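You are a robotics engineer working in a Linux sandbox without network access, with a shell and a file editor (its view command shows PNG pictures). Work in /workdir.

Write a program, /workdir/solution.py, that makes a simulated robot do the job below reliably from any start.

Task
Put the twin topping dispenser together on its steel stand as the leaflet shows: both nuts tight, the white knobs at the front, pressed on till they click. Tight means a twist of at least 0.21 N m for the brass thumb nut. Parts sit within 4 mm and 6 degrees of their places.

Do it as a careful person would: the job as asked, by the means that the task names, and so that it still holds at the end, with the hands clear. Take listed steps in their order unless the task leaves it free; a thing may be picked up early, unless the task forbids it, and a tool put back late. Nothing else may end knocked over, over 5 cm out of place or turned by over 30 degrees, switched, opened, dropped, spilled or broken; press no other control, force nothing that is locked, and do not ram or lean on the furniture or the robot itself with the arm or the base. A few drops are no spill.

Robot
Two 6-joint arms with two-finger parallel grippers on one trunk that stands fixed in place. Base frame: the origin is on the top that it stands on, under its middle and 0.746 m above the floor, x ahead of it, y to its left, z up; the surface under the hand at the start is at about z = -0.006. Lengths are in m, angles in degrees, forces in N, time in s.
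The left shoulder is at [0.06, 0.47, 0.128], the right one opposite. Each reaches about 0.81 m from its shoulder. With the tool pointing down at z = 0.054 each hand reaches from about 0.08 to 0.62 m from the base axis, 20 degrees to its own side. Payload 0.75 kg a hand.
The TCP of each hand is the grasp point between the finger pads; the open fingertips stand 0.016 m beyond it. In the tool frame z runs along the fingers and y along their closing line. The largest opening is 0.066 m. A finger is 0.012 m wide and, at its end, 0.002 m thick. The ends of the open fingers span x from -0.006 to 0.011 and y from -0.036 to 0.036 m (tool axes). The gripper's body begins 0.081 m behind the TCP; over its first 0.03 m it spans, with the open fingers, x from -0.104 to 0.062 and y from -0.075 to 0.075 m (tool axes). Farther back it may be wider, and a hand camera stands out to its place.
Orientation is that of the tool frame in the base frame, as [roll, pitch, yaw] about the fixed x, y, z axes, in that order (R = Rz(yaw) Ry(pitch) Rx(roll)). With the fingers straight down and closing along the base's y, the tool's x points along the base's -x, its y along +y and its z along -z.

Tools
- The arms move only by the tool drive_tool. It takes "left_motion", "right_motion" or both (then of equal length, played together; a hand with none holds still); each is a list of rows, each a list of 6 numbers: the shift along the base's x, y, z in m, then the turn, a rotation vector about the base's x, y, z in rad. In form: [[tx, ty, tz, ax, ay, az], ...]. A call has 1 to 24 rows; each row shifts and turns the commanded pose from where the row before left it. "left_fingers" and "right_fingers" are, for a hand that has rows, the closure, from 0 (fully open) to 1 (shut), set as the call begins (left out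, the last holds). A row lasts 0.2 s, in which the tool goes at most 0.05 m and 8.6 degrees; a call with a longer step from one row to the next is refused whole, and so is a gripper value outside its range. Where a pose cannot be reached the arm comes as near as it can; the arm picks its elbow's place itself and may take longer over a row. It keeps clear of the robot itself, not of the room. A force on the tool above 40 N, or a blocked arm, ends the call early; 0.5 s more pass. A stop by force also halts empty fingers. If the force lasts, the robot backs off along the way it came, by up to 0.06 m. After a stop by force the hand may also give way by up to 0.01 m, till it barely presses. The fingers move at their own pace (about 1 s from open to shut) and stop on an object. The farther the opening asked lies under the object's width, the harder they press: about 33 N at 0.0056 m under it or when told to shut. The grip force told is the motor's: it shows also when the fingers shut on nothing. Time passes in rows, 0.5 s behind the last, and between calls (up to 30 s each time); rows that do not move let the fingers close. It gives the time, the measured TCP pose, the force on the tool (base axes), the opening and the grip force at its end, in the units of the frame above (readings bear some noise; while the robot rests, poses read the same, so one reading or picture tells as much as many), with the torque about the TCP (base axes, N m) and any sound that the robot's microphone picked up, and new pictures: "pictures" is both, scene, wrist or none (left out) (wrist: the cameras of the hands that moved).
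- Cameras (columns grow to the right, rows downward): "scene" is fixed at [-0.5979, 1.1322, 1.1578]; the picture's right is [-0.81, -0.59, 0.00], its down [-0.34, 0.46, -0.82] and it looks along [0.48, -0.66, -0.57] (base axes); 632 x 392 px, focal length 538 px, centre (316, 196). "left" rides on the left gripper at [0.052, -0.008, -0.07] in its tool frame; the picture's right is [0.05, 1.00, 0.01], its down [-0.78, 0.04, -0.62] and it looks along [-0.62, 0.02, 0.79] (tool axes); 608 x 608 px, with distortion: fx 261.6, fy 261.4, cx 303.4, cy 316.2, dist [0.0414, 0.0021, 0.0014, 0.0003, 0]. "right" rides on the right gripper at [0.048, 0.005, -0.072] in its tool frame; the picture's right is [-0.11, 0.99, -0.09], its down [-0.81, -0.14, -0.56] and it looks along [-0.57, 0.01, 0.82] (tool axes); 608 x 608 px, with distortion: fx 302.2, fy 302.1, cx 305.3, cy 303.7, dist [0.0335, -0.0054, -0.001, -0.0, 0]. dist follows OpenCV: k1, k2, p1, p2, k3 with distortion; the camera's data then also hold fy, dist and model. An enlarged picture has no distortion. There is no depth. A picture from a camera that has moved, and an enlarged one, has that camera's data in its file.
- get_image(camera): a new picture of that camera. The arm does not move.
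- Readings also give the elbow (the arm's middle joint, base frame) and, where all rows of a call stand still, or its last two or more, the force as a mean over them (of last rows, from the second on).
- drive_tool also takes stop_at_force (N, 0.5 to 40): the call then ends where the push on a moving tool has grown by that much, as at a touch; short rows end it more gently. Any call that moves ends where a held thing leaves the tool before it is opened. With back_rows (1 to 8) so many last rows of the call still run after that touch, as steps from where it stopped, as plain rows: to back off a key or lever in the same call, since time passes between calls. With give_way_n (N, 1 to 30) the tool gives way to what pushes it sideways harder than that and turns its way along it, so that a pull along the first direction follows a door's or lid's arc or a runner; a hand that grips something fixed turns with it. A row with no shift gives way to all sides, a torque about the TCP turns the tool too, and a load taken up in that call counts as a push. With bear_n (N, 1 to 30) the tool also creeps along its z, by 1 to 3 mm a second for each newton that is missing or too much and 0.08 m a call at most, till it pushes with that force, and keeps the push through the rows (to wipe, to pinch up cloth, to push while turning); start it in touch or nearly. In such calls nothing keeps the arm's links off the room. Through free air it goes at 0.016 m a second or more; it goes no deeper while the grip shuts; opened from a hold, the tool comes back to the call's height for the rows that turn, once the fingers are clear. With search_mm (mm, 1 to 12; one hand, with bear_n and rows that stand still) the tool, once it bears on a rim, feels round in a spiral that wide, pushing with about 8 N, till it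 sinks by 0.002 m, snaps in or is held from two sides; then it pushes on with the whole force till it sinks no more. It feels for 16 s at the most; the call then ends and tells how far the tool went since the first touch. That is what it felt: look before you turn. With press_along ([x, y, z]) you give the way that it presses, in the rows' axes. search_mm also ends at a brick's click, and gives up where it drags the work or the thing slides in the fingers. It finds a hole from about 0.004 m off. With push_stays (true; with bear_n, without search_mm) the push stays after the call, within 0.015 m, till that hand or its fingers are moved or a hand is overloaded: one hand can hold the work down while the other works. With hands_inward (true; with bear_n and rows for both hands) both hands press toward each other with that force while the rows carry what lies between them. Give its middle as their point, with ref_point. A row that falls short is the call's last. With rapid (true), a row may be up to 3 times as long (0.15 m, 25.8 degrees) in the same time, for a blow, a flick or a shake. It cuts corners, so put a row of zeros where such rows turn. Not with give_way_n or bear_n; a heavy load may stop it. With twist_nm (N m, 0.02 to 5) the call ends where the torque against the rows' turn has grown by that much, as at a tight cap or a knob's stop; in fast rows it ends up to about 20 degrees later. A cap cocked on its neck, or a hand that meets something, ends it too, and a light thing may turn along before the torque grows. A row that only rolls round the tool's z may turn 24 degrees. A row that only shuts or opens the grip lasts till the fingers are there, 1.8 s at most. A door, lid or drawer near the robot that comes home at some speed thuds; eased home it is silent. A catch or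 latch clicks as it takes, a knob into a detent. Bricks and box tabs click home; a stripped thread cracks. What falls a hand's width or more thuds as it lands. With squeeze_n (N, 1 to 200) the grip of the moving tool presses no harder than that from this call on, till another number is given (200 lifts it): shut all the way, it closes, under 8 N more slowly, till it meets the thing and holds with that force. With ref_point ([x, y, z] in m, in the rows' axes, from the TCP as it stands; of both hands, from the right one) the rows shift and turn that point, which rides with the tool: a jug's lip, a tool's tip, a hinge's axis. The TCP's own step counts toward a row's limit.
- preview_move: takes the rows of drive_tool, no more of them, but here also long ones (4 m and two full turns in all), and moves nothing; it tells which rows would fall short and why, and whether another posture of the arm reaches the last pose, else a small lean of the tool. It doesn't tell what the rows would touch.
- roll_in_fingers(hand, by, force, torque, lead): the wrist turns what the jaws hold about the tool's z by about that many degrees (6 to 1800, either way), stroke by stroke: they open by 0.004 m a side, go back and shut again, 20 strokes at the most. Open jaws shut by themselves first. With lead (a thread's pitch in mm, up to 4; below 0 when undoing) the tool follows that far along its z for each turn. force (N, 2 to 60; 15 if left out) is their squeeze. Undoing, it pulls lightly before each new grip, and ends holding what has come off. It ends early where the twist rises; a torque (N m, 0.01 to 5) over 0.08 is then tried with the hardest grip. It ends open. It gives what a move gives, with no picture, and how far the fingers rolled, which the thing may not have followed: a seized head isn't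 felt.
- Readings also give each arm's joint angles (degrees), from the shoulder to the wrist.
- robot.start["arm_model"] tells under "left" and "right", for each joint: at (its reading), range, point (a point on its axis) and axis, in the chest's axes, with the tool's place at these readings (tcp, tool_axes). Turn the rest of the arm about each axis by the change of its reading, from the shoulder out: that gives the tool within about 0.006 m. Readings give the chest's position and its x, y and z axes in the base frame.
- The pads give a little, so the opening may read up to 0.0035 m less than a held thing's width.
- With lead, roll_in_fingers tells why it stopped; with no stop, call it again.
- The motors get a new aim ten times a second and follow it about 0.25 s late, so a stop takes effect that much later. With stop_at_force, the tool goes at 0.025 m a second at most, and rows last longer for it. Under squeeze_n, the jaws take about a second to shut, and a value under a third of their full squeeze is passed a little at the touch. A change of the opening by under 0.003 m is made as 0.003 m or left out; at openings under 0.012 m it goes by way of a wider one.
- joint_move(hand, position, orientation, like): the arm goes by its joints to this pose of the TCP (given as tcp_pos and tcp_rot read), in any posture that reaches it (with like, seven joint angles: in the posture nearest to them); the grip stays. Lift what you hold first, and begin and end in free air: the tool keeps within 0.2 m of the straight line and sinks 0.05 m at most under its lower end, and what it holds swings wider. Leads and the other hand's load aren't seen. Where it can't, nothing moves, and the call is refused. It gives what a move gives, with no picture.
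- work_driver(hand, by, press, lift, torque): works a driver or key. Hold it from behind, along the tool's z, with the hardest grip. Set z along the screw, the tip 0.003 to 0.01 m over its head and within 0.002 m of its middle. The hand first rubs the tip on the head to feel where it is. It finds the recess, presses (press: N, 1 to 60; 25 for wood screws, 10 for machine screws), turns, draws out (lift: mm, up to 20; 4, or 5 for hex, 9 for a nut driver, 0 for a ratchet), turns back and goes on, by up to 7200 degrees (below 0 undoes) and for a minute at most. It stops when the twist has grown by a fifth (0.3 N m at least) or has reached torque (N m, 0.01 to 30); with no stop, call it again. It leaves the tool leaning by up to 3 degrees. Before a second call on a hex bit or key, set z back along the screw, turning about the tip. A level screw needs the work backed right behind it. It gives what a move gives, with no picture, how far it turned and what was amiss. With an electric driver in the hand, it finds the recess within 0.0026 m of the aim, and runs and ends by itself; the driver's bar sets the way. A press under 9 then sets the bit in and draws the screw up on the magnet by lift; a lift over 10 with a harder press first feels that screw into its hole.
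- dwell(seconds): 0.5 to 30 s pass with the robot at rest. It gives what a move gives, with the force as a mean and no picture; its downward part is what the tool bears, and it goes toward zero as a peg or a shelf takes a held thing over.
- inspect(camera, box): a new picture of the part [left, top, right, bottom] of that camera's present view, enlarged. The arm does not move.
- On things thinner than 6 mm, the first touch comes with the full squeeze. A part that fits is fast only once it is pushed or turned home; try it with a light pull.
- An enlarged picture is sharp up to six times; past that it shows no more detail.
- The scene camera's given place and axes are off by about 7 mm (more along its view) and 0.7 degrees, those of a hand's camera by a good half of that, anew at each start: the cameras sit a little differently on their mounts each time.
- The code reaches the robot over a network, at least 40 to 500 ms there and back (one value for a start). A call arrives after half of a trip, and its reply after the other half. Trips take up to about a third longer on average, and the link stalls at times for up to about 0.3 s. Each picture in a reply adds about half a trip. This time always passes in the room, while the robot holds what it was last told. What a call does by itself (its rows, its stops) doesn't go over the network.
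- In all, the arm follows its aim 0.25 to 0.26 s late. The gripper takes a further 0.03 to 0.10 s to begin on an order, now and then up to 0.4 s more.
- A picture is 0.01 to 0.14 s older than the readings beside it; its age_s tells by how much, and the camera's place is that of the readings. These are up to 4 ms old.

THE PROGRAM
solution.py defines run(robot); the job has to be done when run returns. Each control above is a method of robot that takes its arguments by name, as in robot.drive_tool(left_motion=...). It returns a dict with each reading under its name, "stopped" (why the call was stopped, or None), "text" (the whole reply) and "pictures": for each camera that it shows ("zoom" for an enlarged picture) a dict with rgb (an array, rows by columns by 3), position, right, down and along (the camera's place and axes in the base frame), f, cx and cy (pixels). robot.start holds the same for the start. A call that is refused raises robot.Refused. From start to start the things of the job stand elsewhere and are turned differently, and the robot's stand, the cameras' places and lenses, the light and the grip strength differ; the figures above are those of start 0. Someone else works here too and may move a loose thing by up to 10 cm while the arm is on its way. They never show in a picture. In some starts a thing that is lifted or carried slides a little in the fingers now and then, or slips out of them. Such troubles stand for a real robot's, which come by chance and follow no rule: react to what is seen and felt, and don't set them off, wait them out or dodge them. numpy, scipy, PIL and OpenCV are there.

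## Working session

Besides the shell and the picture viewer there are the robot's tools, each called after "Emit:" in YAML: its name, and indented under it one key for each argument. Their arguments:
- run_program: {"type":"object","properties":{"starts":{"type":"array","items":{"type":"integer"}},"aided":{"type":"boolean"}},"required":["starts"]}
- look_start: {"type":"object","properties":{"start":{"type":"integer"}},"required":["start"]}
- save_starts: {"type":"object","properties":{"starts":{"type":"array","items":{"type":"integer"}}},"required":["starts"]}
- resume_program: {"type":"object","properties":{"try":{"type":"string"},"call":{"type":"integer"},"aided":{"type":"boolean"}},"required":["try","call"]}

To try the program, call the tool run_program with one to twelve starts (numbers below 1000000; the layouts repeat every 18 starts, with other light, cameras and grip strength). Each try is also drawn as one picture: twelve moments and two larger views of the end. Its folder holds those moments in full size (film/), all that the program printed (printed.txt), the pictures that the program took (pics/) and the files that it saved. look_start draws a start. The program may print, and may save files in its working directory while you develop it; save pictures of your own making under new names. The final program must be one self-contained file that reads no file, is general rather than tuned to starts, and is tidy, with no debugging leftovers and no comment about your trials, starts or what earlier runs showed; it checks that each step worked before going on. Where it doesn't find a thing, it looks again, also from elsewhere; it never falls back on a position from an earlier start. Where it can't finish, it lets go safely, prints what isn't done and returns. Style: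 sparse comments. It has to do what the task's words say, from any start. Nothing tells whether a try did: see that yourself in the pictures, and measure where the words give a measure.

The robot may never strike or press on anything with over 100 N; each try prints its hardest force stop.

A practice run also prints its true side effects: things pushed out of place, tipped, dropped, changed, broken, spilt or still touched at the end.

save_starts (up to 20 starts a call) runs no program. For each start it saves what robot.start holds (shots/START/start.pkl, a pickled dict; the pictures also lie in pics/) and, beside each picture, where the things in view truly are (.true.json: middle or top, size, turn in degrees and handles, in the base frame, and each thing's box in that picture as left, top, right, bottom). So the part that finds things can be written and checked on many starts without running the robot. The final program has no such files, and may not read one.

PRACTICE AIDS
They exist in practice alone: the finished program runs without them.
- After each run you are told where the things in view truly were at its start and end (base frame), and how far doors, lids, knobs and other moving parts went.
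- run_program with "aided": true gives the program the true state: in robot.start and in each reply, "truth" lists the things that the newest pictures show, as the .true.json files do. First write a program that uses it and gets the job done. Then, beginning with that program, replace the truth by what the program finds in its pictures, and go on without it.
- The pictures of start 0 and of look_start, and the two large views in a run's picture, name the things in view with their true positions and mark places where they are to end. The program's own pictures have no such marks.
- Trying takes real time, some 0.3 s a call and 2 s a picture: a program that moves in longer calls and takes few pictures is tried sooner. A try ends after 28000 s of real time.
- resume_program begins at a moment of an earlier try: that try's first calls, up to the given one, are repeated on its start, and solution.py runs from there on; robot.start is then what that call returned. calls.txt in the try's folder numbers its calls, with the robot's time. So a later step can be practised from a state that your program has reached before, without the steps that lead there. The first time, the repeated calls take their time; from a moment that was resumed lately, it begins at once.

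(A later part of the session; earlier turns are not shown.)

```bash
cd /workdir; ls; wc -l src/*; ls runs | tail -12
```

```text
build.py
dev
pics
runs
shots
solution.py
src
start0
  176 src/10_geom.py
  147 src/20_views.py
  116 src/30_shapes.py
   98 src/32_parts.py
   32 src/35_robot.py
  172 src/40_fit.py
  194 src/45_find.py
  347 src/60_motion.py
  215 src/65_plan.py
  520 src/70_job.py
 2017 total
033_start5
033_start7
033_start8
035_start4
035_start6
036_start4
037_start10
037_start11
037_start12
037_start4
037_start8
037_start9
```

```bash
cd /workdir; cat src/70_job.py
```

```text
# ---------------------------------------------------------------- the job

# hand poses of the first look round: x, y to the arm's own side, z, then inward turn, pitch and roll in degrees
SURVEY = [(0.31, 0.48, 0.22, -10, -25, 10), (0.39, 0.44, 0.2, 40, 5, 0), (0.32, 0.41, 0.28, 90, -25, -10),
          (0.23, 0.38, 0.28, 130, -25, -5), (0.4, 0.18, 0.28, 140, -20, -15), (0.34, 0.11, 0.2, 75, 25, 0),
          (0.33, 0.29, 0.28, 50, -15, -20), (0.25, 0.15, 0.2, 30, 0, 10), (0.39, 0.14, 0.28, -50, -20, 15),
          (0.17, 0.21, 0.28, -10, -15, 5), (0.19, 0.2, 0.28, 20, -20, 10)]
SEARCHED = [(0.15, 0.25), (0.45, 0.35), (0.2, 0), (0.5, 0), (0.15, -0.25), (0.4, -0.35)]
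# what each part sits on, its place in that one's frame and how deep it goes in, in mm
SEATS = {"dish": ("stand", (0, 0, 12.1), 4.5),
         "bridge": ("stand", (0, 0, POST_TOP), STUD_TOP - POST_TOP),
         "nut": ("stand", (0, POST_Y, POST_TOP + 8), 12),
         "chute": ("bridge", (0, WINDOW_Y, -16), 24),
         "wheel": ("chute", (0, 0, 52.5), 22),
         "hopper": ("chute", (0, 0, 44), 10),
         "knob": ("wheel", (-44, 0, 0), 15),
         "lid": ("hopper", (0, 0, 117), 8)}
# how a part may have slid and turned between the fingers
SLIDES = [shift(x * MM, 0, z * MM) @ turn(y=angle * DEG) for angle in (0, -14, 14, -30, 30)
          for x, z in ((0, 0), (0, 7), (-7, 3), (7, 3))]
UNSEEN = 0.33
FASTENED = ("nut", "knob")
SEATED = np.array([0.4 * MM, 0.4 * MM, 0.2 * MM, 0.1 * DEG, 0.1 * DEG, 0.4 * DEG])
STANDING = np.array([MM, MM, 0.05 * MM, 0.01 * DEG, 0.01 * DEG, 0.5 * DEG])
THREAD = 8.5 * MM
STROKE = 158 * DEG
TIGHT = 0.35
FULL_SQUEEZE = 200
# how far the waist may be aimed ahead for a lasting push; a harder one is cut short by the robot
STEADY_LEAD = 6.5 * DEG


class Job(Rig):
    def __init__(self, robot):
        super().__init__(robot)
        self.lenses, self.built, self.last_seen, self.faults = {}, {}, {}, []

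    def survey(self):
        for arm in sorted(self.arms, key=lambda a: -abs(a.tool[1, 3])):
            self.park(arm)
        views = []
        for pose in SURVEY:
            self.drive({arm: [arm.posture(*pose)] for arm in self.arms}, opening=OPENING)
            views += [self.view(arm) for arm in self.arms]
        self.lenses = {view.arm: view for view in views}
        self.table, agreeing = calibrate(views, self.arms)
        colours = top_colours(views, self.table)
        self.scale = rough_scale(self.table, colours, views)
        for kind, count in COUNTS.items():
            self.bodies += find(kind, count, self.scale, self.table, colours, views, self.bodies, self.fixtures)
            if kind == "bridge":
                self.refine_scale(views)
                self.bodies += find_leaflet(self.table, colours, views, self.bodies[0])
        self.built["stand", 0] = self.bodies[0]
        self.rests = [(Shape([box(*b.shape.high / MM + 18)]), b.pose) for b in self.bodies if b.kind in ("bridge", "knob")]
        self.knob_rest = find_rest(self.loose("knob"), self.table, views, self.bodies)
        log(self.scale, self.table, agreeing, [(b.kind, round(b.agreement, 2)) for b in self.bodies])

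    def refine_scale(self, views):
        for _ in range(4):
            self.scale = round(self.scale * growth(self.bodies, views, self.bodies), 4)
            for body in self.bodies:
                body.shape = shape_of(body.kind, self.scale)
                fit({body: LYING}, best_views(body, views, self.bodies, 9), self.bodies, 1.5 * MM, 0.5 * MM)

    def look_around(self, point):
        """Views of the table around a point, from several sides."""
        views = []
        for arm in sorted(self.arms, key=lambda a: norm(a.shoulder - point)):
            options = list(sights(self, arm, point, 0.36, (45, 60, 75)))
            chosen = []
            for _ in range(min(len(options), 4 - len(views))):
                chosen.append(max(options, key=lambda o: o[0][2] * np.prod([norm(o[0] - c[0]) for c in chosen])))
                self.park(self.other(arm))
                self.travel(arm, chosen[-1][1], opening=OPENING)
                views.append(self.view(arm))
        return views

    def search(self, kind):
        """Looks for a missing part where it was last, then all over the table."""
        last = self.last_seen.get(kind, (0.3, 0))
        for place in [last] + sorted(SEARCHED, key=lambda place: norm(np.subtract(place, last))):
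            views = self.look_around(np.r_[place, self.table])
            found = views and find(kind, 1, self.scale, self.table, top_colours(views, self.table), views, self.bodies, self.fixtures)
            log("search", len(views), [(b.pose[:3, 3], b.agreement) for b in found])
            show("search", views, found)
            if found:
                self.bodies += found
                return
        raise Failed(f"a {kind} is nowhere to be seen")

    def faces_as_thought(self, knob):
        """Looks at one end of a loose knob and corrects which way round it is taken to lie."""
        point, axis = knob.pose[:3, 3], knob.pose[:3, 0]
        blockers = self.fixtures + [(b.shape, b.placed) for b in self.bodies if b is not knob]
        options = [(abs(sight @ axis) - norm(arm.shoulder - point) / 2, arm, q) for arm in self.arms for distance in (0.25, 0.34)
                   for sight, q in sights(self, arm, point, distance, (35, 45, 55, 65))
                   if not hidden(point + distance * sight, point[None], blockers)[0]]
        if not options:
            return True
        _, arm, q = max(options, key=lambda option: option[0])
        self.park(self.other(arm))
        self.travel(arm, q, opening=OPENING)
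        view = self.close_view(arm, self.lenses[arm], point, 0.07)
        self.confirm(knob, view)
        if bored_end(knob, view) > 0:
            return True
        knob.pose = knob.pose @ turn(z=np.pi)
        return False

    def confirm(self, body, view):
        before = body.pose
        fit({body: LYING}, [view], self.bodies)
        log("look", between(before, body.pose), agreement(body, [view], self.bodies))
        show("look", [view], [body])
        if agreement(body, [view], self.bodies) < min(0.4, 0.75 * body.agreement):
            raise Lost(body, "has been moved")

    def loose(self, kind):
        return [b for b in self.bodies if b.kind == kind and b not in self.built.values()]

    def support(self, kind, side):
        below = SEATS[kind][0]
        return self.built[below, 0 if below in ("stand", "bridge") else side]

    def seat(self, kind, side):
        place = np.array(SEATS[kind][1]) * [1, side, 1]
        return self.support(kind, side).placed @ shift(*place * MM * self.scale)

    def way_out(self, kind):
        """The direction in which a part leaves its seat."""
        return -self.built["stand", 0].pose[:3, 0] if kind == "knob" else UP

    def plan(self, body, side):
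        seats = [self.seat(body.kind, side) @ T for T in same_poses(body.kind)]
        return transfers(self, body, seats, shift(*self.way_out(body.kind) * (SEATS[body.kind][2] * MM * self.scale + 0.022)))

    def close_on(self, body, arm, grip):
        """Goes in on a body from just before it and grips it."""
        self.move(arm, body.placed @ grip.backed(0.006), opening=grip.opening(12 * MM))
        self.reach(arm, body.placed @ grip.backed(0.006), 3 * MM)
        self.move(arm, shift(z=MM) @ body.placed @ grip.pose, 0.2)
        self.reach(arm, body.placed @ grip.pose)
        self.set_fingers(arm, 0, squeeze_n=FULL_SQUEEZE)
        log("width", arm.width, grip.width, between(body.placed @ grip.pose, arm.tool))
        if abs(arm.width - grip.width) > 4 * MM:
            self.back_off(arm, grip, 12 * MM)
            return False
        return True

    def back_off(self, arm, grip, play=7 * MM):
        self.set_fingers(arm, grip.opening(play))
        self.move(arm, arm.tool @ shift(z=-grip.depth - 0.025))

    def look_at_held(self, arm):
        body, view = arm.held, self.view(arm)
        before = body.placed
        fit({body: ADRIFT / 2}, [view], self.bodies, 3 * MM, 0.4 * MM)
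        log("held", between(before, body.placed), agreement(body, [view], self.bodies))
        show("held", [view], [body])
        if arm.width < 4 * MM and agreement(body, [view], self.bodies) < 0.2:
            raise Lost(arm.let_go(), "is not in the fingers")

    def pick(self, body, arm, grip):
        self.park(self.other(arm))
        self.travel(arm, arm.readings(body.pose @ grip.backed(0.03)), opening=OPENING)
        self.confirm(body, self.view(arm))
        self.setbacks.append(body.pose @ grip.pose)
        if not self.close_on(body, arm, grip):
            raise Lost(body, "was not gripped")
        self.setbacks.pop()
        freed = levered(self, body)
        arm.take(body, grip)
        if freed is not None:
            self.lever_out(arm, freed)
        else:
            self.move(arm, shift(z=0.035) @ arm.tool if body.placed[2, 3] > 0.07 else lifted(arm.tool), 0.3)
        self.look_at_held(arm)

    def lever_out(self, arm, freed):
        """Levers a knob out from between the rails, and makes sure that its rest stays behind."""
        start, rest = arm.tool, self.knob_rest
        self.move(arm, freed @ inv(arm.held.pose), 0.2, touching=True)
        self.move(arm, shift(z=0.03) @ arm.tool, 0.15)
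        self.move(arm, shift(z=0.045) @ start, 0.3)
        views = [self.view(arm)]
        left, taken = (best_fitting([Body("rest", rest.shape, T @ rest.pose @ turn(z=angle * DEG)) for angle in range(-9, 10, 3)],
                                    views, self.bodies, 0.012) for T in (np.eye(4), arm.tool @ inv(start)))
        log("rest", left.agreement, taken.agreement, between(rest.pose, left.pose))
        show("rest", views, [left, taken])
        if taken.agreement > max(left.agreement, UNSEEN):
            self.move(arm, start, 0.1, touching=True)
            arm.let_go()
            self.back_off(arm, arm.grip)
            raise Failed("a knob sticks in its rest")
        for knob in self.loose("knob"):
            if not knob.holder and apart(knob.pose, rest.pose)[0] < 0.055 and left.agreement > UNSEEN:
                knob.pose = left.pose @ inv(rest.pose) @ knob.pose
        rest.pose = left.pose if left.agreement > UNSEEN else rest.pose

    def put_down(self, arm, pose):
        body = arm.held
        self.travel(arm, arm.readings(lifted(pose @ arm.grip.pose)))
        self.look_at_held(arm)
        self.move(arm, shift(z=8 * MM) @ pose @ inv(body.pose), 0.2)
        self.move(arm, shift(z=-MM) @ pose @ inv(body.pose), 0.08, touching=True)
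        arm.let_go()
        body.pose = shift(*(body.pose - pose)[:2, 3]) @ pose
        self.back_off(arm, arm.grip)

    def free_hands(self):
        """Draws both hands back from the work and lays aside what they hold."""
        for arm in sorted(self.arms, key=lambda a: bool(a.held)):
            close = self.clearance(arm, arm.q) < 0.01
            if close and not arm.held:
                self.set_fingers(arm, arm.width + 0.01)
                self.move(arm, arm.tool @ shift(z=-0.045), 0.2, touching=True)
            if close and arm.held:
                away = self.way_out(arm.held.kind) if arm.tool[2, 3] > 0.1 else UP
                self.move(arm, shift(*0.04 * away) @ arm.tool, 0.1, touching=True)
            if arm.held:
                self.park(self.other(arm))
                self.put_down(arm, resting_pose(self, arm))

    def built_spreads(self):
        return {b: SEATED if b.holder else STANDING for b in self.built.values()}

    def measure(self, arm, support, spots, radius, stations):
        """Finds how the thing in an arm's hand stands to the dispenser, with the other arm looking on."""
        body, watcher, views = arm.held, self.other(arm), []
        for q in stations:
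            if np.abs(q - watcher.q).max() > 3 * DEG:
                self.travel(watcher, q, opening=OPENING)
            views += [self.close_view(watcher, self.lenses[watcher], spot, radius) for spot in spots]
        views.append(self.view(arm))
        before = body.placed, support.placed
        if refit(body, [slid @ body.pose for slid in SLIDES], views, self.bodies) < UNSEEN:
            show("unseen", views, [body, support])
            raise Failed(f"a {body.kind} has shifted in the fingers")
        fit({**self.built_spreads(), body: ADRIFT}, views, self.bodies, 1.5 * MM, 0.25 * MM, steady=False)
        log("measure", between(before[0], body.placed), between(before[1], support.placed), [round(agreement(b, [v], self.bodies), 2) for b in (body, support) for v in views])
        show("measure", views, [body, support])

    def lower_in(self, body, side, arm, pose):
        """Lines a part up over its seat and lets it down; a nut only as far as the thread."""
        kind, support = body.kind, self.support(body.kind, side)
        short = THREAD * self.scale * (kind == "nut")
        entry = SEATS[kind][2] * MM * self.scale - short
        seat = inv(support.placed) @ shift(z=short) @ pose
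        self.travel(arm, arm.readings(shift(z=short + entry + 0.022) @ pose @ inv(body.pose)))
        self.move(arm, shift(z=short + entry + 0.012) @ pose @ inv(body.pose))
        ends = {"dish": (-0.07, 0.07), "bridge": (-0.11, 0.11)}.get(kind, (0,))
        spots = apply(support.placed @ seat, [(0, y, 0) for y in ends]) + UP * entry
        stations = viewpoints(self, self.other(arm), [body, support], spots, 0.065)
        corners = np.array(rectangle(*np.minimum(body.shape.high[:2], [0.025, 0.125]), 0))
        radius, reached = norm(corners[0, :2]), entry - 1.5 * MM
        for attempt in range(12):
            self.measure(arm, support, spots, 0.05 if kind == "nut" else 0.07, stations[-1:] if attempt % 4 else stations)
            heights = (apply(body.placed, corners) - apply(support.placed @ seat, corners))[:, 2]
            log("at", between(support.placed @ seat, body.placed), heights.min() / MM, heights.max() / MM)
            home = heights.mean() < (1.8 if short else 1.2) * MM and heights.max() < 2.6 * MM
            if home or reached < heights.max() < min(0.58 * entry, 6 * MM):
                return
            goal = support.placed @ seat @ inv(body.pose)
            if heights.max() < reached:
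                reached, height = heights.max() - MM, max(heights.mean() - 10 * MM, -1.5 * MM)
                self.move(arm, shift(z=height) @ goal, 0.06, touching=True)
                self.wiggle(arm, body.placed[:3, 3], 0.8 * MM)
                continue
            reached = entry - 1.5 * MM
            if attempt:
                self.move(arm, shift(z=entry + 10 * MM - heights.min()) @ arm.tool, 0.15, touching=True)
            for z in (6.5, 3.5):
                self.move(arm, shift(z=entry + z * MM) @ goal, 0.1)
            self.trim(arm, shift(z=entry + 3 * MM) @ goal, body.pose[:3, 3], radius)
            self.dip(arm, shift(z=entry - 5 * MM) @ goal, body.pose[:3, 3], radius)
            if not short:
                self.wiggle(arm, body.placed[:3, 3], 1.6 * MM)
        raise Failed(f"a {kind} does not go into its seat")

    def centre_on_stud(self, arm, side):
        goal = shift(*self.seat("nut", side)[:3, 3] + UP * (FINGERTIP + 5.5 * MM)) @ turn(z=heading(arm.tool @ DOWN)) @ DOWN
        self.reach(arm, goal, 2 * MM)

    def screw_on(self, nut, side, arm):
        """Runs a nut down its stud, stroke by stroke, till it has twice withstood the full twist."""
        width, opening, resisted, withstood = arm.width, arm.width + 0.016, None, 0
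        arm.let_go()
        self.set_fingers(arm, opening)
        for stroke in range(24):
            self.centre_on_stud(arm, side)
            firm = bool(resisted)
            if firm:
                resisted = self.spin(arm, 75 * DEG, 3 * DEG, 0, twist_nm=TIGHT, squeeze_n=FULL_SQUEEZE)
            else:
                resisted = self.spin(arm, STROKE - arm.q[5], 15 * DEG, 0, twist_nm=0.12, squeeze_n=11)
            log("stroke", stroke, bool(firm), between(self.seat("nut", side), arm.tool)[:3], arm.q[5] / DEG, arm.width)
            if arm.width < width / 2:
                raise Lost(nut, "fell off its stud")
            withstood = withstood + 1 if firm and "torque" in str(resisted) else 0
            if withstood == 2:
                nut.pose = self.seat("nut", side)
                return
            self.spin(arm, -(60 * DEG if resisted else STROKE) - arm.q[5], 22 * DEG, opening)
        raise Failed("a nut does not get tight")

    def slide_on(self, knob, side, arm, pose):
        """Lines a knob up with its shaft and works it on, with a light hand, up to its catch."""
        wheel, entry = self.support("knob", side), SEATS["knob"][2] * MM * self.scale
        seat = inv(wheel.placed) @ pose
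        self.travel(arm, arm.readings(pose @ shift(-entry - 0.022) @ inv(knob.pose)))
        self.move(arm, pose @ shift(-entry - 0.01) @ inv(knob.pose))
        spots = [apply(wheel.placed, (wheel.shape.low[0], 0, 0))]
        stations = viewpoints(self, self.other(arm), [knob, wheel], spots, 0.04)
        for _ in range(3):
            self.measure(arm, wheel, spots, 0.06, stations)
            home = wheel.placed @ seat
            self.settle(arm, home @ shift(-entry - 4 * MM) @ inv(knob.pose), 1.5 * MM)
            for gap in (entry + MM, entry - 4 * MM):
                point = knob.placed[:3, 3]
                self.drive({arm: [arm.q + arm.steering(point) @ (apply(home, (-gap, 0, 0)) - point)]}, 0.06, touching=True)
            for push in (1.5, 1.5, 2, 2, 3, 3):
                self.work_along(arm, knob.placed[:3, 3], home, push)
                log("slide", push, apply(inv(home), knob.placed[:3, 3]))
                if apply(inv(home), knob.placed[:3, 3])[0] > -1.5 * MM:
                    self.work_along(arm, knob.placed[:3, 3], home, 2)
                    break
            self.measure(arm, wheel, spots, 0.06, stations[-1:])
            log("on", apply(inv(wheel.holder.placed), knob.placed[:3, 3]) / self.scale)
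            if apply(inv(wheel.holder.placed), knob.placed[:3, 3])[0] > (SEATS["knob"][1][0] - 2.5) * MM * self.scale:
                return
            self.move(arm, home @ shift(-entry - 0.01) @ inv(knob.pose), 0.1, touching=True)
        raise Failed("a knob does not go onto its shaft")

    def press_home(self, knob, side, arm):
        """Presses a knob, ever harder, till it clicks, while the other hand holds the dispenser down by its hopper."""
        helper, hopper = self.other(arm), self.built["hopper", side]
        inward = -self.way_out("knob")
        give = arm.give(knob.placed[:3, 3]) @ inward
        grip = steadying_grip(self, helper, hopper, arm.q + 28 * give)
        if grip:
            self.travel(helper, helper.readings(hopper.placed @ grip.backed(0.03)), opening=OPENING)
        steadied = bool(grip) and self.close_on(hopper, helper, grip)
        hold = steadied * helper.give(helper.tool[:3, 3]) @ (-0.8 * UP - 0.1 * inward)
        aims = {a: a.inverse(a.aim) for a in self.arms}
        aims[arm][0] = arm.q[0]
        steady = STEADY_LEAD / abs(give[0])
        for push in (12, 16, 19, 22, 25, 28, 32, 35):
            self.play({arm: arm.rows_to(aims[arm] + min(push, steady) * give, 5) + [STILL],
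                       helper: helper.rows_to(aims[helper] + push * hold, 3)})
            clicked = self.heard_click()
            if not clicked and push > steady:
                self.play({arm: arm.rows_to(aims[arm] + push * give, 1) + [STILL] * 3}, rapid=True)
                clicked = self.heard_click()
            log("push", push, steady, list(arm.force), apply(inv(hopper.holder.placed), knob.placed[:3, 3]), clicked)
            if clicked:
                break
        if not self.reply["stopped"]:
            self.play({a: a.rows_to(aims[a], 6) for a in self.arms})
        if steadied:
            self.back_off(helper, grip, 12 * MM)
        if not clicked:
            self.move(arm, shift(*-0.04 * inward) @ arm.tool, 0.1, touching=True)
            raise Failed("a knob does not click")

    def heard_click(self):
        return any(word in str(self.reply.get("heard")) for word in ("snap", "click"))

    def level_built(self):
        """What is built lies flat, and within the play of its seats, once no hand bears on it."""
        for (kind, side), body in self.built.items():
            if body.holder and kind != "knob":
                seat, play = inv(body.holder.placed) @ self.seat(kind, side), np.array([1 + (kind == "wheel"), 1, 1]) * MM
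                roll = np.arctan2(body.pose[2, 1], body.pose[2, 2]) * (kind == "wheel")
                body.pose = (seat @ shift(*np.clip((body.pose - seat)[:3, 3], -play, play))
                             @ turn(z=np.clip(heading(body.pose), -DEG, DEG)) @ turn(x=roll))

    def check(self, kind, side, arm):
        """Looks whether a part sits in its seat. If not, it counts as loose again, unless it is fastened."""
        body, watcher = self.built[kind, side], self.other(arm)
        views = [self.close_view(watcher, self.lenses[watcher], body.placed[:3, 3], max(0.07, body.shape.radius)), self.view(arm)]
        released = body.pose
        self.level_built()
        seat = inv(body.holder.placed) @ self.seat(kind, side)
        rolls = range(0, 60, 12) if kind == "wheel" else [0]
        seen = refit(body, [seat @ turn(x=roll * DEG) for roll in rolls] + [released], views, self.bodies, 0.6)
        fit({**self.built_spreads(), body: ADRIFT}, views, self.bodies, 1.5 * MM, 0.25 * MM, steady=False)
        miss, axis = between(seat, body.pose), body.pose[:3, 0]
        askew = np.arccos(axis[0]) if kind == "wheel" else norm(miss[3:])
        log("seated", miss, seen, agreement(body, views, self.bodies))
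        show("seated", views, [body, body.holder])
        if kind in FASTENED:
            if seen > UNSEEN and norm(miss[:3]) > 5 * MM:
                self.faults.append(f"a {kind} is fast but {norm(miss[:3]) / MM:.0f} mm off its place")
            body.pose = seat
        elif seen < UNSEEN or norm(miss[:3]) > 3.5 * MM or miss[2] > 2 * MM or askew > 4.5 * DEG:
            self.built.pop((kind, side)).hand_to(None)
            raise Lost(body, "is not in its seat") if seen < UNSEEN else Failed(f"a {kind} does not sit right")
        self.level_built()

    def open_sides(self, kind):
        return [side for side in ((0,) if COUNTS[kind] == 1 else (1, -1)) if (kind, side) not in self.built]

    def imagined(self, body, side):
        """The job as it will stand with this part in its seat."""
        ahead, seated = copy.copy(self), Body(body.kind, body.shape, self.seat(body.kind, side))
        ahead.built = {**self.built, (body.kind, side): seated}
        ahead.bodies = [seated if b is body else b for b in self.bodies]
        return ahead

    def choose(self, kind):
        """The part of a kind to be moved next, the side that it is for, and the transfers that take it there."""
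        options = []
        for body, side in itertools.product(self.loose(kind), self.open_sides(kind)):
            chain, cost = self.plan(body, side)
            ahead = self.imagined(body, side)
            twin = sum(ahead.plan(*pair)[1] for pair in zip(ahead.loose(kind), ahead.open_sides(kind)) if chain)
            farther_first = -apart(chain[-1].pose, shift(*chain[-1].arm.shoulder))[0] if chain else 0
            options.append((cost + min(twin, 1000) + 3 * farther_first, body, side, chain))
        return min(options, key=lambda option: option[0])[1:]

    def stranded(self):
        """The first loose part that no hand could bring to its seat when its turn comes."""
        ahead = self
        for kind in SEATS:
            while ahead.open_sides(kind):
                body, side, chain = ahead.choose(kind)
                if not chain:
                    return body
                ahead = ahead.imagined(body, side)

    def way_to_the_open(self, body, crowded):
        places = [pose for pose in interim_poses(self, body) if pose[0, 3] < 0.42 and apart(pose, crowded.pose)[0] > 0.15]
        return transfers(self, body, places, shift(z=0.04))[0] if places else []

    def make_room(self, body):
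        """Moves a part that is hard to get at into the open, or else one that is in its way."""
        others = sorted((b for kind in SEATS for b in self.loose(kind)), key=lambda b: apart(b.pose, body.pose)[0] - b.shape.high[2])
        for mover in [body] + [b for b in others if b is not body][:3]:
            for arm, grip, pose in self.way_to_the_open(mover, body):
                log("== room", body.kind, mover.kind, arm.side, pose[:3, 3])
                self.pick(mover, arm, grip)
                return self.put_down(arm, pose)
        raise Failed(f"no hand can get at a {body.kind}")

    def install(self, kind):
        """Puts a part of this kind in its seat, or else one transfer nearer to it."""
        body, side, chain = self.choose(kind)
        if not chain:
            raise Failed(f"no hand can bring a {kind} to its seat")
        (arm, grip, pose), *later = chain
        log("==", kind, side, arm.side, len(later), "lean", np.arccos(-grip.pose[2, 2]) / DEG, grip.width, (arm.readings(pose @ grip.pose) / DEG).round().tolist())
        if kind == "knob" and not self.faces_as_thought(body):
            return
        self.pick(body, arm, grip)
        self.setbacks.append(pose @ grip.pose)
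        if later:
            self.put_down(arm, pose)
        else:
            self.put_in(body, side, arm, pose)
        self.setbacks.pop()

    def put_in(self, body, side, arm, pose):
        kind = body.kind
        if kind == "knob":
            self.slide_on(body, side, arm, pose)
            self.press_home(body, side, arm)
        else:
            self.lower_in(body, side, arm, pose)
        if kind == "nut":
            self.screw_on(body, side, arm)
        else:
            arm.let_go()
        self.back_off(arm, arm.grip)
        body.pose = min((body.pose @ T for T in same_poses(kind) if kind != "wheel"),
                        key=lambda T: apart(T, self.seat(kind, side))[1], default=body.pose)
        body.hand_to(self.support(kind, side))
        self.built[kind, side] = body
        self.check(kind, side, arm)
        if kind == "knob":
            self.check("hopper", side, arm)

    def prepare(self):
        """Sees to it that the hands are empty and that every part is known and within reach."""
        self.free_hands()
        for kind in SEATS:
            while len(self.loose(kind)) < len(self.open_sides(kind)):
                checkpoint()
                self.search(kind)
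        for _ in range(4):
            if not (body := self.stranded()):
                break
            self.make_room(body)

    def assemble(self):
        tries, prepared = collections.Counter(), False
        while kinds := [kind for kind in SEATS if self.open_sides(kind)]:
            checkpoint()
            tries[kinds[0]] += 1
            if tries[kinds[0]] > 3 + 3 * COUNTS[kinds[0]]:
                raise Failed(f"too many tries with a {kinds[0]}")
            try:
                if not prepared:
                    self.prepare()
                self.install(kinds[0])
                prepared = True
            except Failed as trouble:
                log("FAILED", trouble)
                prepared = False
                if isinstance(trouble, Lost):
                    self.bodies.remove(trouble.body)
                    self.last_seen[trouble.body.kind] = trouble.body.pose[:2, 3]
        for arm in self.arms:
            self.park(arm)


def run(robot):
    job = Job(robot)
    job.survey()
    job.assemble()
```

```bash
cd /workdir; cat src/60_motion.py
```

```text
# ---------------------------------------------------------------- moving the arms

OPENING = 0.066
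FINGERTIP = 0.016
PARKED = (0.32, 0.44, 0.27, 10)
TRAVEL_FLOOR = 0.125
# ways out of a pose: up, back toward the shoulder, and round it
DETOURS = [(0.04, 0, 0), (0.09, 0, 0), (0.16, 0, 0), (0.24, 0.03, 0), (0.03, 0.08, 0), (0.1, 0.15, 0)]
ROWS_PER_CALL = 24
STILL = [0.0] * 6
ROW_LIMIT = np.array([0.045, 7.5 * DEG])
FRICTION_LAG = np.array([0.11, 0.5, 0.3, 0.03, 0.06, 0.03]) * DEG
STIFFNESS = np.array([65, 400, 340, 117, 110, 16])
GRAVITY_LAG = np.array([0, -0.58, -0.24, 0, -0.33, 0]) * DEG


class Arm(Chain):
    """One arm's present state."""

    def __init__(self, side, start):
        super().__init__(side, start)
        self.held, self.grip, self.held_width = None, None, 0.0
        self.rising = np.zeros(6, bool)
        self.read(start)
        self.reset_aim()

    def read(self, reply):
        self.q = self.inverse(read_pose(reply, self.side))
        self.width = reply[self.side + "_gripper_width"]
        self.force = np.array(reply[self.side + "_force"])

    def kept_out(self, q, width):
        zone = KEEP_OUT, shift(*self.shoulder[:2])
        return any(gap_between(piece, zone, MM) < 0 for piece in hand_bodies(self.forward(q), width))

    @property
    def tool(self):
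        return self.actual(self.q)

    placed = tool

    def pose_in(self, view):
        return view.tools[self]

    def take(self, body, grip):
        body.hand_to(self)
        self.held, self.grip, self.held_width = body, grip, self.width

    def let_go(self):
        body, self.held = self.held, None
        body.hand_to(None)
        return body

    def posture(self, x, y, z, inward, pitch=0, roll=0):
        """Joint angles for a hand pose on this arm's own side, with angles in degrees."""
        lean = turn(y=-pitch * DEG) @ turn(x=-self.out * roll * DEG)
        return self.inverse(shift(x, self.out * y, z) @ turn(z=-self.out * inward * DEG) @ lean @ DOWN)

    def line(self, goal, start=None):
        """Joint angles along a straight way of the tool."""
        start = self.tool if start is None else start
        count = int(max(np.array(apart(start, goal)) / [0.025, 6 * DEG])) + 1
        return [self.readings(stepped(start, between(start, goal) * (k + 1) / count)) for k in range(count)]

    def paced(self, path, pace):
        """The path cut into steps of one row each, eased at both ends."""
        steps = []
        for a, b in zip([self.q] + list(path), path):
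            speeds = [self.jacobian(q, self.forward(q)[:3, 3]) @ (b - a) for q in np.linspace(a, b, 5)]
            count = int((norm(np.reshape(speeds, (5, 2, 3))) / ROW_LIMIT).max() / pace) + 1
            steps += list(np.linspace(a, b, count + 1)[1:])
        if len(steps) > 2:
            steps = [(self.q * 2 + steps[0]) / 3] + steps[:-1] + [(steps[-2] + 3 * steps[-1]) / 4, steps[-1]]
        return steps + steps[-1:]

    def rows(self, steps):
        """Rows that take the joints through these readings, aiming past each by what the joint lags behind."""
        rows, q, aims = [], self.q, self.inverse(self.aim)
        for step in steps:
            moving = np.abs(step - q) > 1e-6
            self.rising = np.where(moving, step > q, self.rising)
            aims = np.where(moving, step + self.lag, aims)
            row = between(self.aim, self.forward(aims))
            row /= max(1, (norm(row.reshape(2, 3)) / ROW_LIMIT).max() / 1.1)
            rows.append(row.round(7).tolist())
            q, self.aim = step, stepped(self.aim, row)
        return rows

    def rows_to(self, aims, count):
        row = between(self.aim, self.forward(aims)) / count
        self.aim = self.forward(aims)
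        return [row.tolist()] * count

    def give(self, point):
        """How far the joints must be aimed ahead for each newton with which a point is to push."""
        return (self.jacobian(self.q + self.offsets, point)[:3] / STIFFNESS).T

    def steering(self, point):
        """How the joints that run freely, the waist and the wrist, must turn to shift a point."""
        turns = np.zeros((6, 3))
        turns[[0, 3, 4]] = np.linalg.pinv(self.jacobian(self.q + self.offsets, point)[:3, [0, 3, 4]], 0.02)
        return turns

    def correction(self, goal, point, radius):
        """Turns of the shoulder and the wrist that bring a point of the tool frame, and the heading, to the goal's.

        Also tells how far each of them shifts that point, or one at this radius from it.
        """
        here = apply(self.tool, point)
        effect = self.jacobian(self.q + self.offsets, here)[[0, 1, 2, 5]] * np.outer([1, 1, 1, radius], [0, 1, 0, 1, 1, 1])
        miss = np.r_[apply(goal, point) - here, between(self.tool, goal)[5] * radius]
        change = np.linalg.solve(effect.T @ effect + 2e-5 * np.eye(6), effect.T @ miss)
        return change, change * norm(effect.T)

    @property
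    def lag(self):
        return np.where(self.rising, self.lags[1], self.lags[0])

    def learn(self, start, goal):
        """Corrects the lags by how far a move through free air fell short. A wide miss is put down to the aim."""
        short = (goal - self.q) * (np.abs(goal - start) > 1e-6)
        if np.abs(short).max() > 0.7 * DEG:
            self.aim = self.forward(self.q + self.lag)
        else:
            self.lags += short * np.where([~self.rising, self.rising], 0.7, [0.4, 0.3, 0.4, 0.6, 0.6, 0.6])

    def reset_aim(self):
        self.lags = GRAVITY_LAG + np.outer([-1, 1], FRICTION_LAG)
        self.aim = self.forward(self.q + self.lag)


def spiral(radius, turns):
    """Points in a plane, as complex numbers, that wind out to a radius and back."""
    share = np.linspace(0, 1, 6 * turns + 1)[1:]
    return radius * np.sin(np.pi * share) ** 0.7 * np.exp(2j * np.pi * turns * share)


def gap_between(first, second, enough):
    """About how far two (shape, pose) pairs are apart, if that is less than enough."""
    gap = enough
    for (shape, pose), (other, other_pose) in ((first, second), (second, first)):
        T = inv(other_pose) @ pose
        middle = apply(T, shape.middle)
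        if norm(middle - np.clip(middle, other.low, other.high)) > shape.radius + enough:
            break
        points = apply(T, shape.sparse)
        outside = norm(points - np.clip(points, other.low, other.high))
        if outside.min() < gap:
            near = outside < gap
            gap = min(gap, np.maximum(other.depth(points[near]), np.where(outside[near] > 0, outside[near], -1)).min())
    return gap


def lazy_shortest(lengths, extra):
    """The shortest way from node 0 to node 1 and its length. What a leg costs extra is asked only when it matters."""
    asked = set()
    while True:
        total, before = dijkstra(lengths, indices=0, return_predecessors=True)
        if total[1] == np.inf:
            return [], np.inf
        way = [1]
        while way[0]:
            way.insert(0, before[way[0]])
        fresh = [leg for leg in zip(way, way[1:]) if leg not in asked]
        if not fresh:
            return way, total[1]
        for leg in fresh:
            asked.add(leg)
            lengths[leg] += extra(*leg)
            if lengths[leg] == np.inf:
                break


class Rig:
    """The robot and what it knows of the things around it."""

    def __init__(self, robot):
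        self.robot, self.reply = robot, robot.start
        self.arms = [Arm(side, robot.start) for side in ("left", "right")]
        self.table, self.scale = 0.0, 1.0
        self.bodies, self.rests, self.setbacks, self.knob_rest = [], [], [], None
        self.fixtures = [(POLE, np.eye(4))] + [(FOOT, shift(*a.shoulder[:2])) for a in self.arms]

    def other(self, arm):
        return self.arms[arm is self.arms[0]]

    def call(self, tool, **arguments):
        self.reply = getattr(self.robot, tool)(**arguments)
        for arm in self.arms:
            arm.read(self.reply)
            if self.reply["stopped"]:
                arm.reset_aim()
        for arm in self.arms:
            if arm.held and (arm.width < 0.5 * arm.held_width - 2 * MM or "left the tool" in str(self.reply["stopped"])):
                raise Lost(arm.let_go(), "slipped out of the fingers")
        return self.reply

    def play(self, rows, opening=None, **options):
        """Plays rows for each arm named. Tells why it was stopped, if it was."""
        count = max(map(len, rows.values()))
        for first in range(0, count, ROWS_PER_CALL):
            for arm, own in rows.items():
                options[arm.side + "_motion"] = (own + [STILL] * count)[first:min(count, first + ROWS_PER_CALL)]
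                if opening is not None:
                    options[arm.side + "_fingers"] = float(np.clip(1 - opening / OPENING, 0, 1))
            if self.call("drive_tool", **options)["stopped"]:
                break
        return self.reply["stopped"]

    def drive(self, paths, pace=0.8, touching=False, **options):
        starts = {arm: arm.q for arm in paths}
        stopped = self.play({arm: arm.rows(arm.paced(path, pace)) for arm, path in paths.items()}, **options)
        if stopped and not touching:
            raise Failed(f"an arm was stopped on its way: {stopped}")
        for arm, path in paths.items():
            if f"{arm.side} hand out of reach" in self.reply["text"]:
                arm.reset_aim()
            elif not touching:
                arm.learn(starts[arm], path[-1])

    def clearance(self, arm, q, width=None, skip=(), pieces=slice(4), enough=0.03, floor=0.0):
        """The least gap between an arm, with what it holds, and everything else."""
        moving = robot_bodies(arm, q, arm.width if width is None else width)[pieces]
        if arm.held and arm.held not in skip:
            moving.append((arm.held.shape, arm.actual(q) @ arm.held.pose))
        other = self.other(arm)
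        standing = [(b.shape, b.placed) for b in self.bodies if b not in skip and b.holder is not arm] + self.fixtures
        if other not in skip:
            standing += robot_bodies(other, other.q, other.width)
        lowest = min(apply(pose, shape.corners)[:, 2].min() for shape, pose in moving if shape is not LINK)
        gap = min(enough, lowest - self.table - floor)
        for pair in itertools.product(moving, standing):
            if gap > 0:
                gap = gap_between(*pair, gap)
        return gap

    def route(self, arm, goal):
        """A free path of joint angles to the goal: straight if it can be, else over or around things."""
        ends = [(arm.actual(q)[:3, 3], 0.7 * self.clearance(arm, q)) for q in (arm.q, goal)]

        def free(q):
            point = arm.actual(q)[:3, 3]
            needed = caution * min([0.025] + [max(gap, 0) + 0.12 * norm(point - end) for end, gap in ends])
            floor = (caution == 1) * min([TRAVEL_FLOOR] + [max(1.2 * norm((point - end)[:2]) - 0.02, 0) for end, _ in ends])
            return self.clearance(arm, q, enough=needed + MM, floor=floor) >= needed and not arm.kept_out(q, arm.width - 0.012)

        def barred(*leg):
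            a, b = nodes[list(leg)]
            between_ends = np.linspace(a, b, int(np.abs(b - a) @ [30, 30, 25, 12, 12, 7]) + 3)[1:-1]
            return 0 if all(map(free, np.r_[between_ends[2::4], between_ends[::4], between_ends[1::2]])) else np.inf

        def beside(q, height, back, swing):
            T = shift(-back * np.cos(q[0]), -back * np.sin(q[0]), height) @ arm.forward(q)
            return np.clip(arm.inverse(T) + [swing, 0, 0, 0, 0, 0], JOINT_LOW, JOINT_HIGH)

        scattered = np.random.default_rng(0).uniform((0.01, -0.03, -0.45), (0.22, 0.2, 0.45), (40, 3))
        for caution, count in ((1, 0), (0.7, 15), (0.4, 30), (0.2, 40)):
            stops = [arm.posture(*PARKED), arm.posture(0.3, 0.25, 0.33, 40, 25)]
            stops += [beside(q, *detour) for q in (arm.q, goal) for detour in [*DETOURS, *scattered[:count]]]
            nodes = np.array([arm.q, goal, *filter(free, stops)])
            way = lazy_shortest(norm((nodes[:, None] - nodes) * [1, 1, 0.8, 0.3, 0.3, 0.15]) + 0.01, barred)[0]
            if way:
                return list(nodes[way[1:]])
        raise Failed(f"the {arm.side} arm has no free way")

    def travel(self, arm, goal, **options):
        arm.reset_aim()
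        for _ in range(2):
            self.drive({arm: self.route(arm, goal)}, 0.6 if arm.held else 0.8, **options)
            if apart(arm.tool, arm.actual(goal))[0] < 0.02:
                return
        raise Failed(f"the {arm.side} arm does not get where it should")

    def park(self, arm):
        if np.abs(arm.q - arm.posture(*PARKED)).max() > 5 * DEG:
            self.travel(arm, arm.posture(*PARKED))

    def view(self, arm):
        return View(self.robot.get_image(camera=arm.side)["pictures"][arm.side], arm, self.arms, self.reply)

    def close_view(self, arm, lens, point, radius):
        """An enlarged picture of the space around a point. The lens is any full view of that arm's camera."""
        lens = lens.seen_from(arm.tool @ arm.mount)
        pixels = lens.project(point + radius * np.r_[lens.pose[:3, :2].T, -lens.pose[:3, :2].T])
        half = np.clip(np.ptp(pixels, axis=0).max() / 2, 45, 300)
        middle = np.clip(pixels.mean(0), half, lens.size - half)
        box = [int(edge) for edge in np.r_[middle - half, middle + half]]
        return View(self.robot.inspect(camera=arm.side, box=box)["pictures"]["zoom"], arm, self.arms, self.reply)

    def move(self, arm, goal, pace=0.4, **options):
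        return self.drive({arm: arm.line(goal)}, pace, **options)

    def settle(self, arm, goal, tolerance, tries=3):
        """Corrects the whole arm till the hand lies within the tolerance of the goal."""
        points = [(0, 0, FINGERTIP), (0, 0, -0.06)]
        for _ in range(tries):
            if norm(apply(goal, points) - apply(arm.tool, points)).max() > tolerance:
                self.move(arm, goal, 0.2)

    def trim(self, arm, goal, point, radius, across=0.45 * MM, upward=np.inf):
        """Brings a point of the tool frame to the goal's within these tolerances.

        The joints stick and slip, so each is left alone once it is right.
        """
        for left in range(4, -1, -1):
            change, shifts = arm.correction(goal, point, radius)
            off = np.abs(shifts) > np.where(np.arange(6) == 1, upward, across)
            if not off.any() or not left:
                log("trim", 4 - left, shifts[3:], between(goal, arm.tool))
                return
            self.drive({arm: [arm.q + 0.85 * change * off]}, 0.1)

    def reach(self, arm, goal, upward=1.5 * MM):
        self.settle(arm, goal, 3.5 * MM, 2)
        self.trim(arm, goal, (0, 0, 0.01), 0.02, 0.8 * MM, upward)
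        if apart(arm.tool, goal)[0] > 6 * MM:
            raise Failed(f"the {arm.side} hand does not get where it should")

    def dip(self, arm, goal, point, radius):
        """Lowers a point of the tool frame to the goal's, gently and without the elbow, which sticks."""
        self.drive({arm: [arm.q + arm.correction(goal, point, radius)[0]]}, 0.06, touching=True)

    def wiggle(self, arm, point, radius):
        """Leads a point round in a level spiral, out and back, by the wrist alone."""
        effect = arm.jacobian(arm.q + arm.offsets, point)[[0, 1, 5], 3:]
        shifts = np.outer(spiral(radius, 3), [1, 1j, 0]).real
        steps = shifts @ effect @ np.linalg.inv(effect.T @ effect + 1e-3 * np.eye(3))
        self.drive({arm: list(arm.q + np.c_[0 * steps, steps])}, touching=True)

    def work_along(self, arm, point, frame, push):
        """Pushes a point lightly along the x axis of a frame while leading it round that axis."""
        steering, axes = arm.steering(point), frame[:3, :3]
        aims = np.where(steering.any(1), arm.q + arm.lags.mean(0), arm.inverse(arm.aim))
        aims += arm.give(point) @ axes[:, 0] * push
        shifts = np.outer(spiral(3 * MM, 2), [0, 1, 1j]).real - apply(inv(frame), point) * [0, 1, 1]
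        self.play({arm: [arm.rows_to(aims + steering @ axes @ step, 1)[0] for step in shifts]})

    def spin(self, arm, angle, step, opening, **options):
        """Sets the fingers, then rolls the hand about its axis."""
        count = int(abs(angle) / step) + 1
        row = np.r_[0, 0, 0, arm.aim[:3, 2] * angle / count].tolist()
        arm.aim = arm.aim @ turn(z=angle)
        return self.play({arm: [STILL] * 3 + [row] * count}, opening, **options)

    def set_fingers(self, arm, opening, **options):
        rows = 2 + int(abs(opening - arm.width) / 0.012)
        self.drive({arm: [arm.q] * rows}, opening=opening, **options)
```

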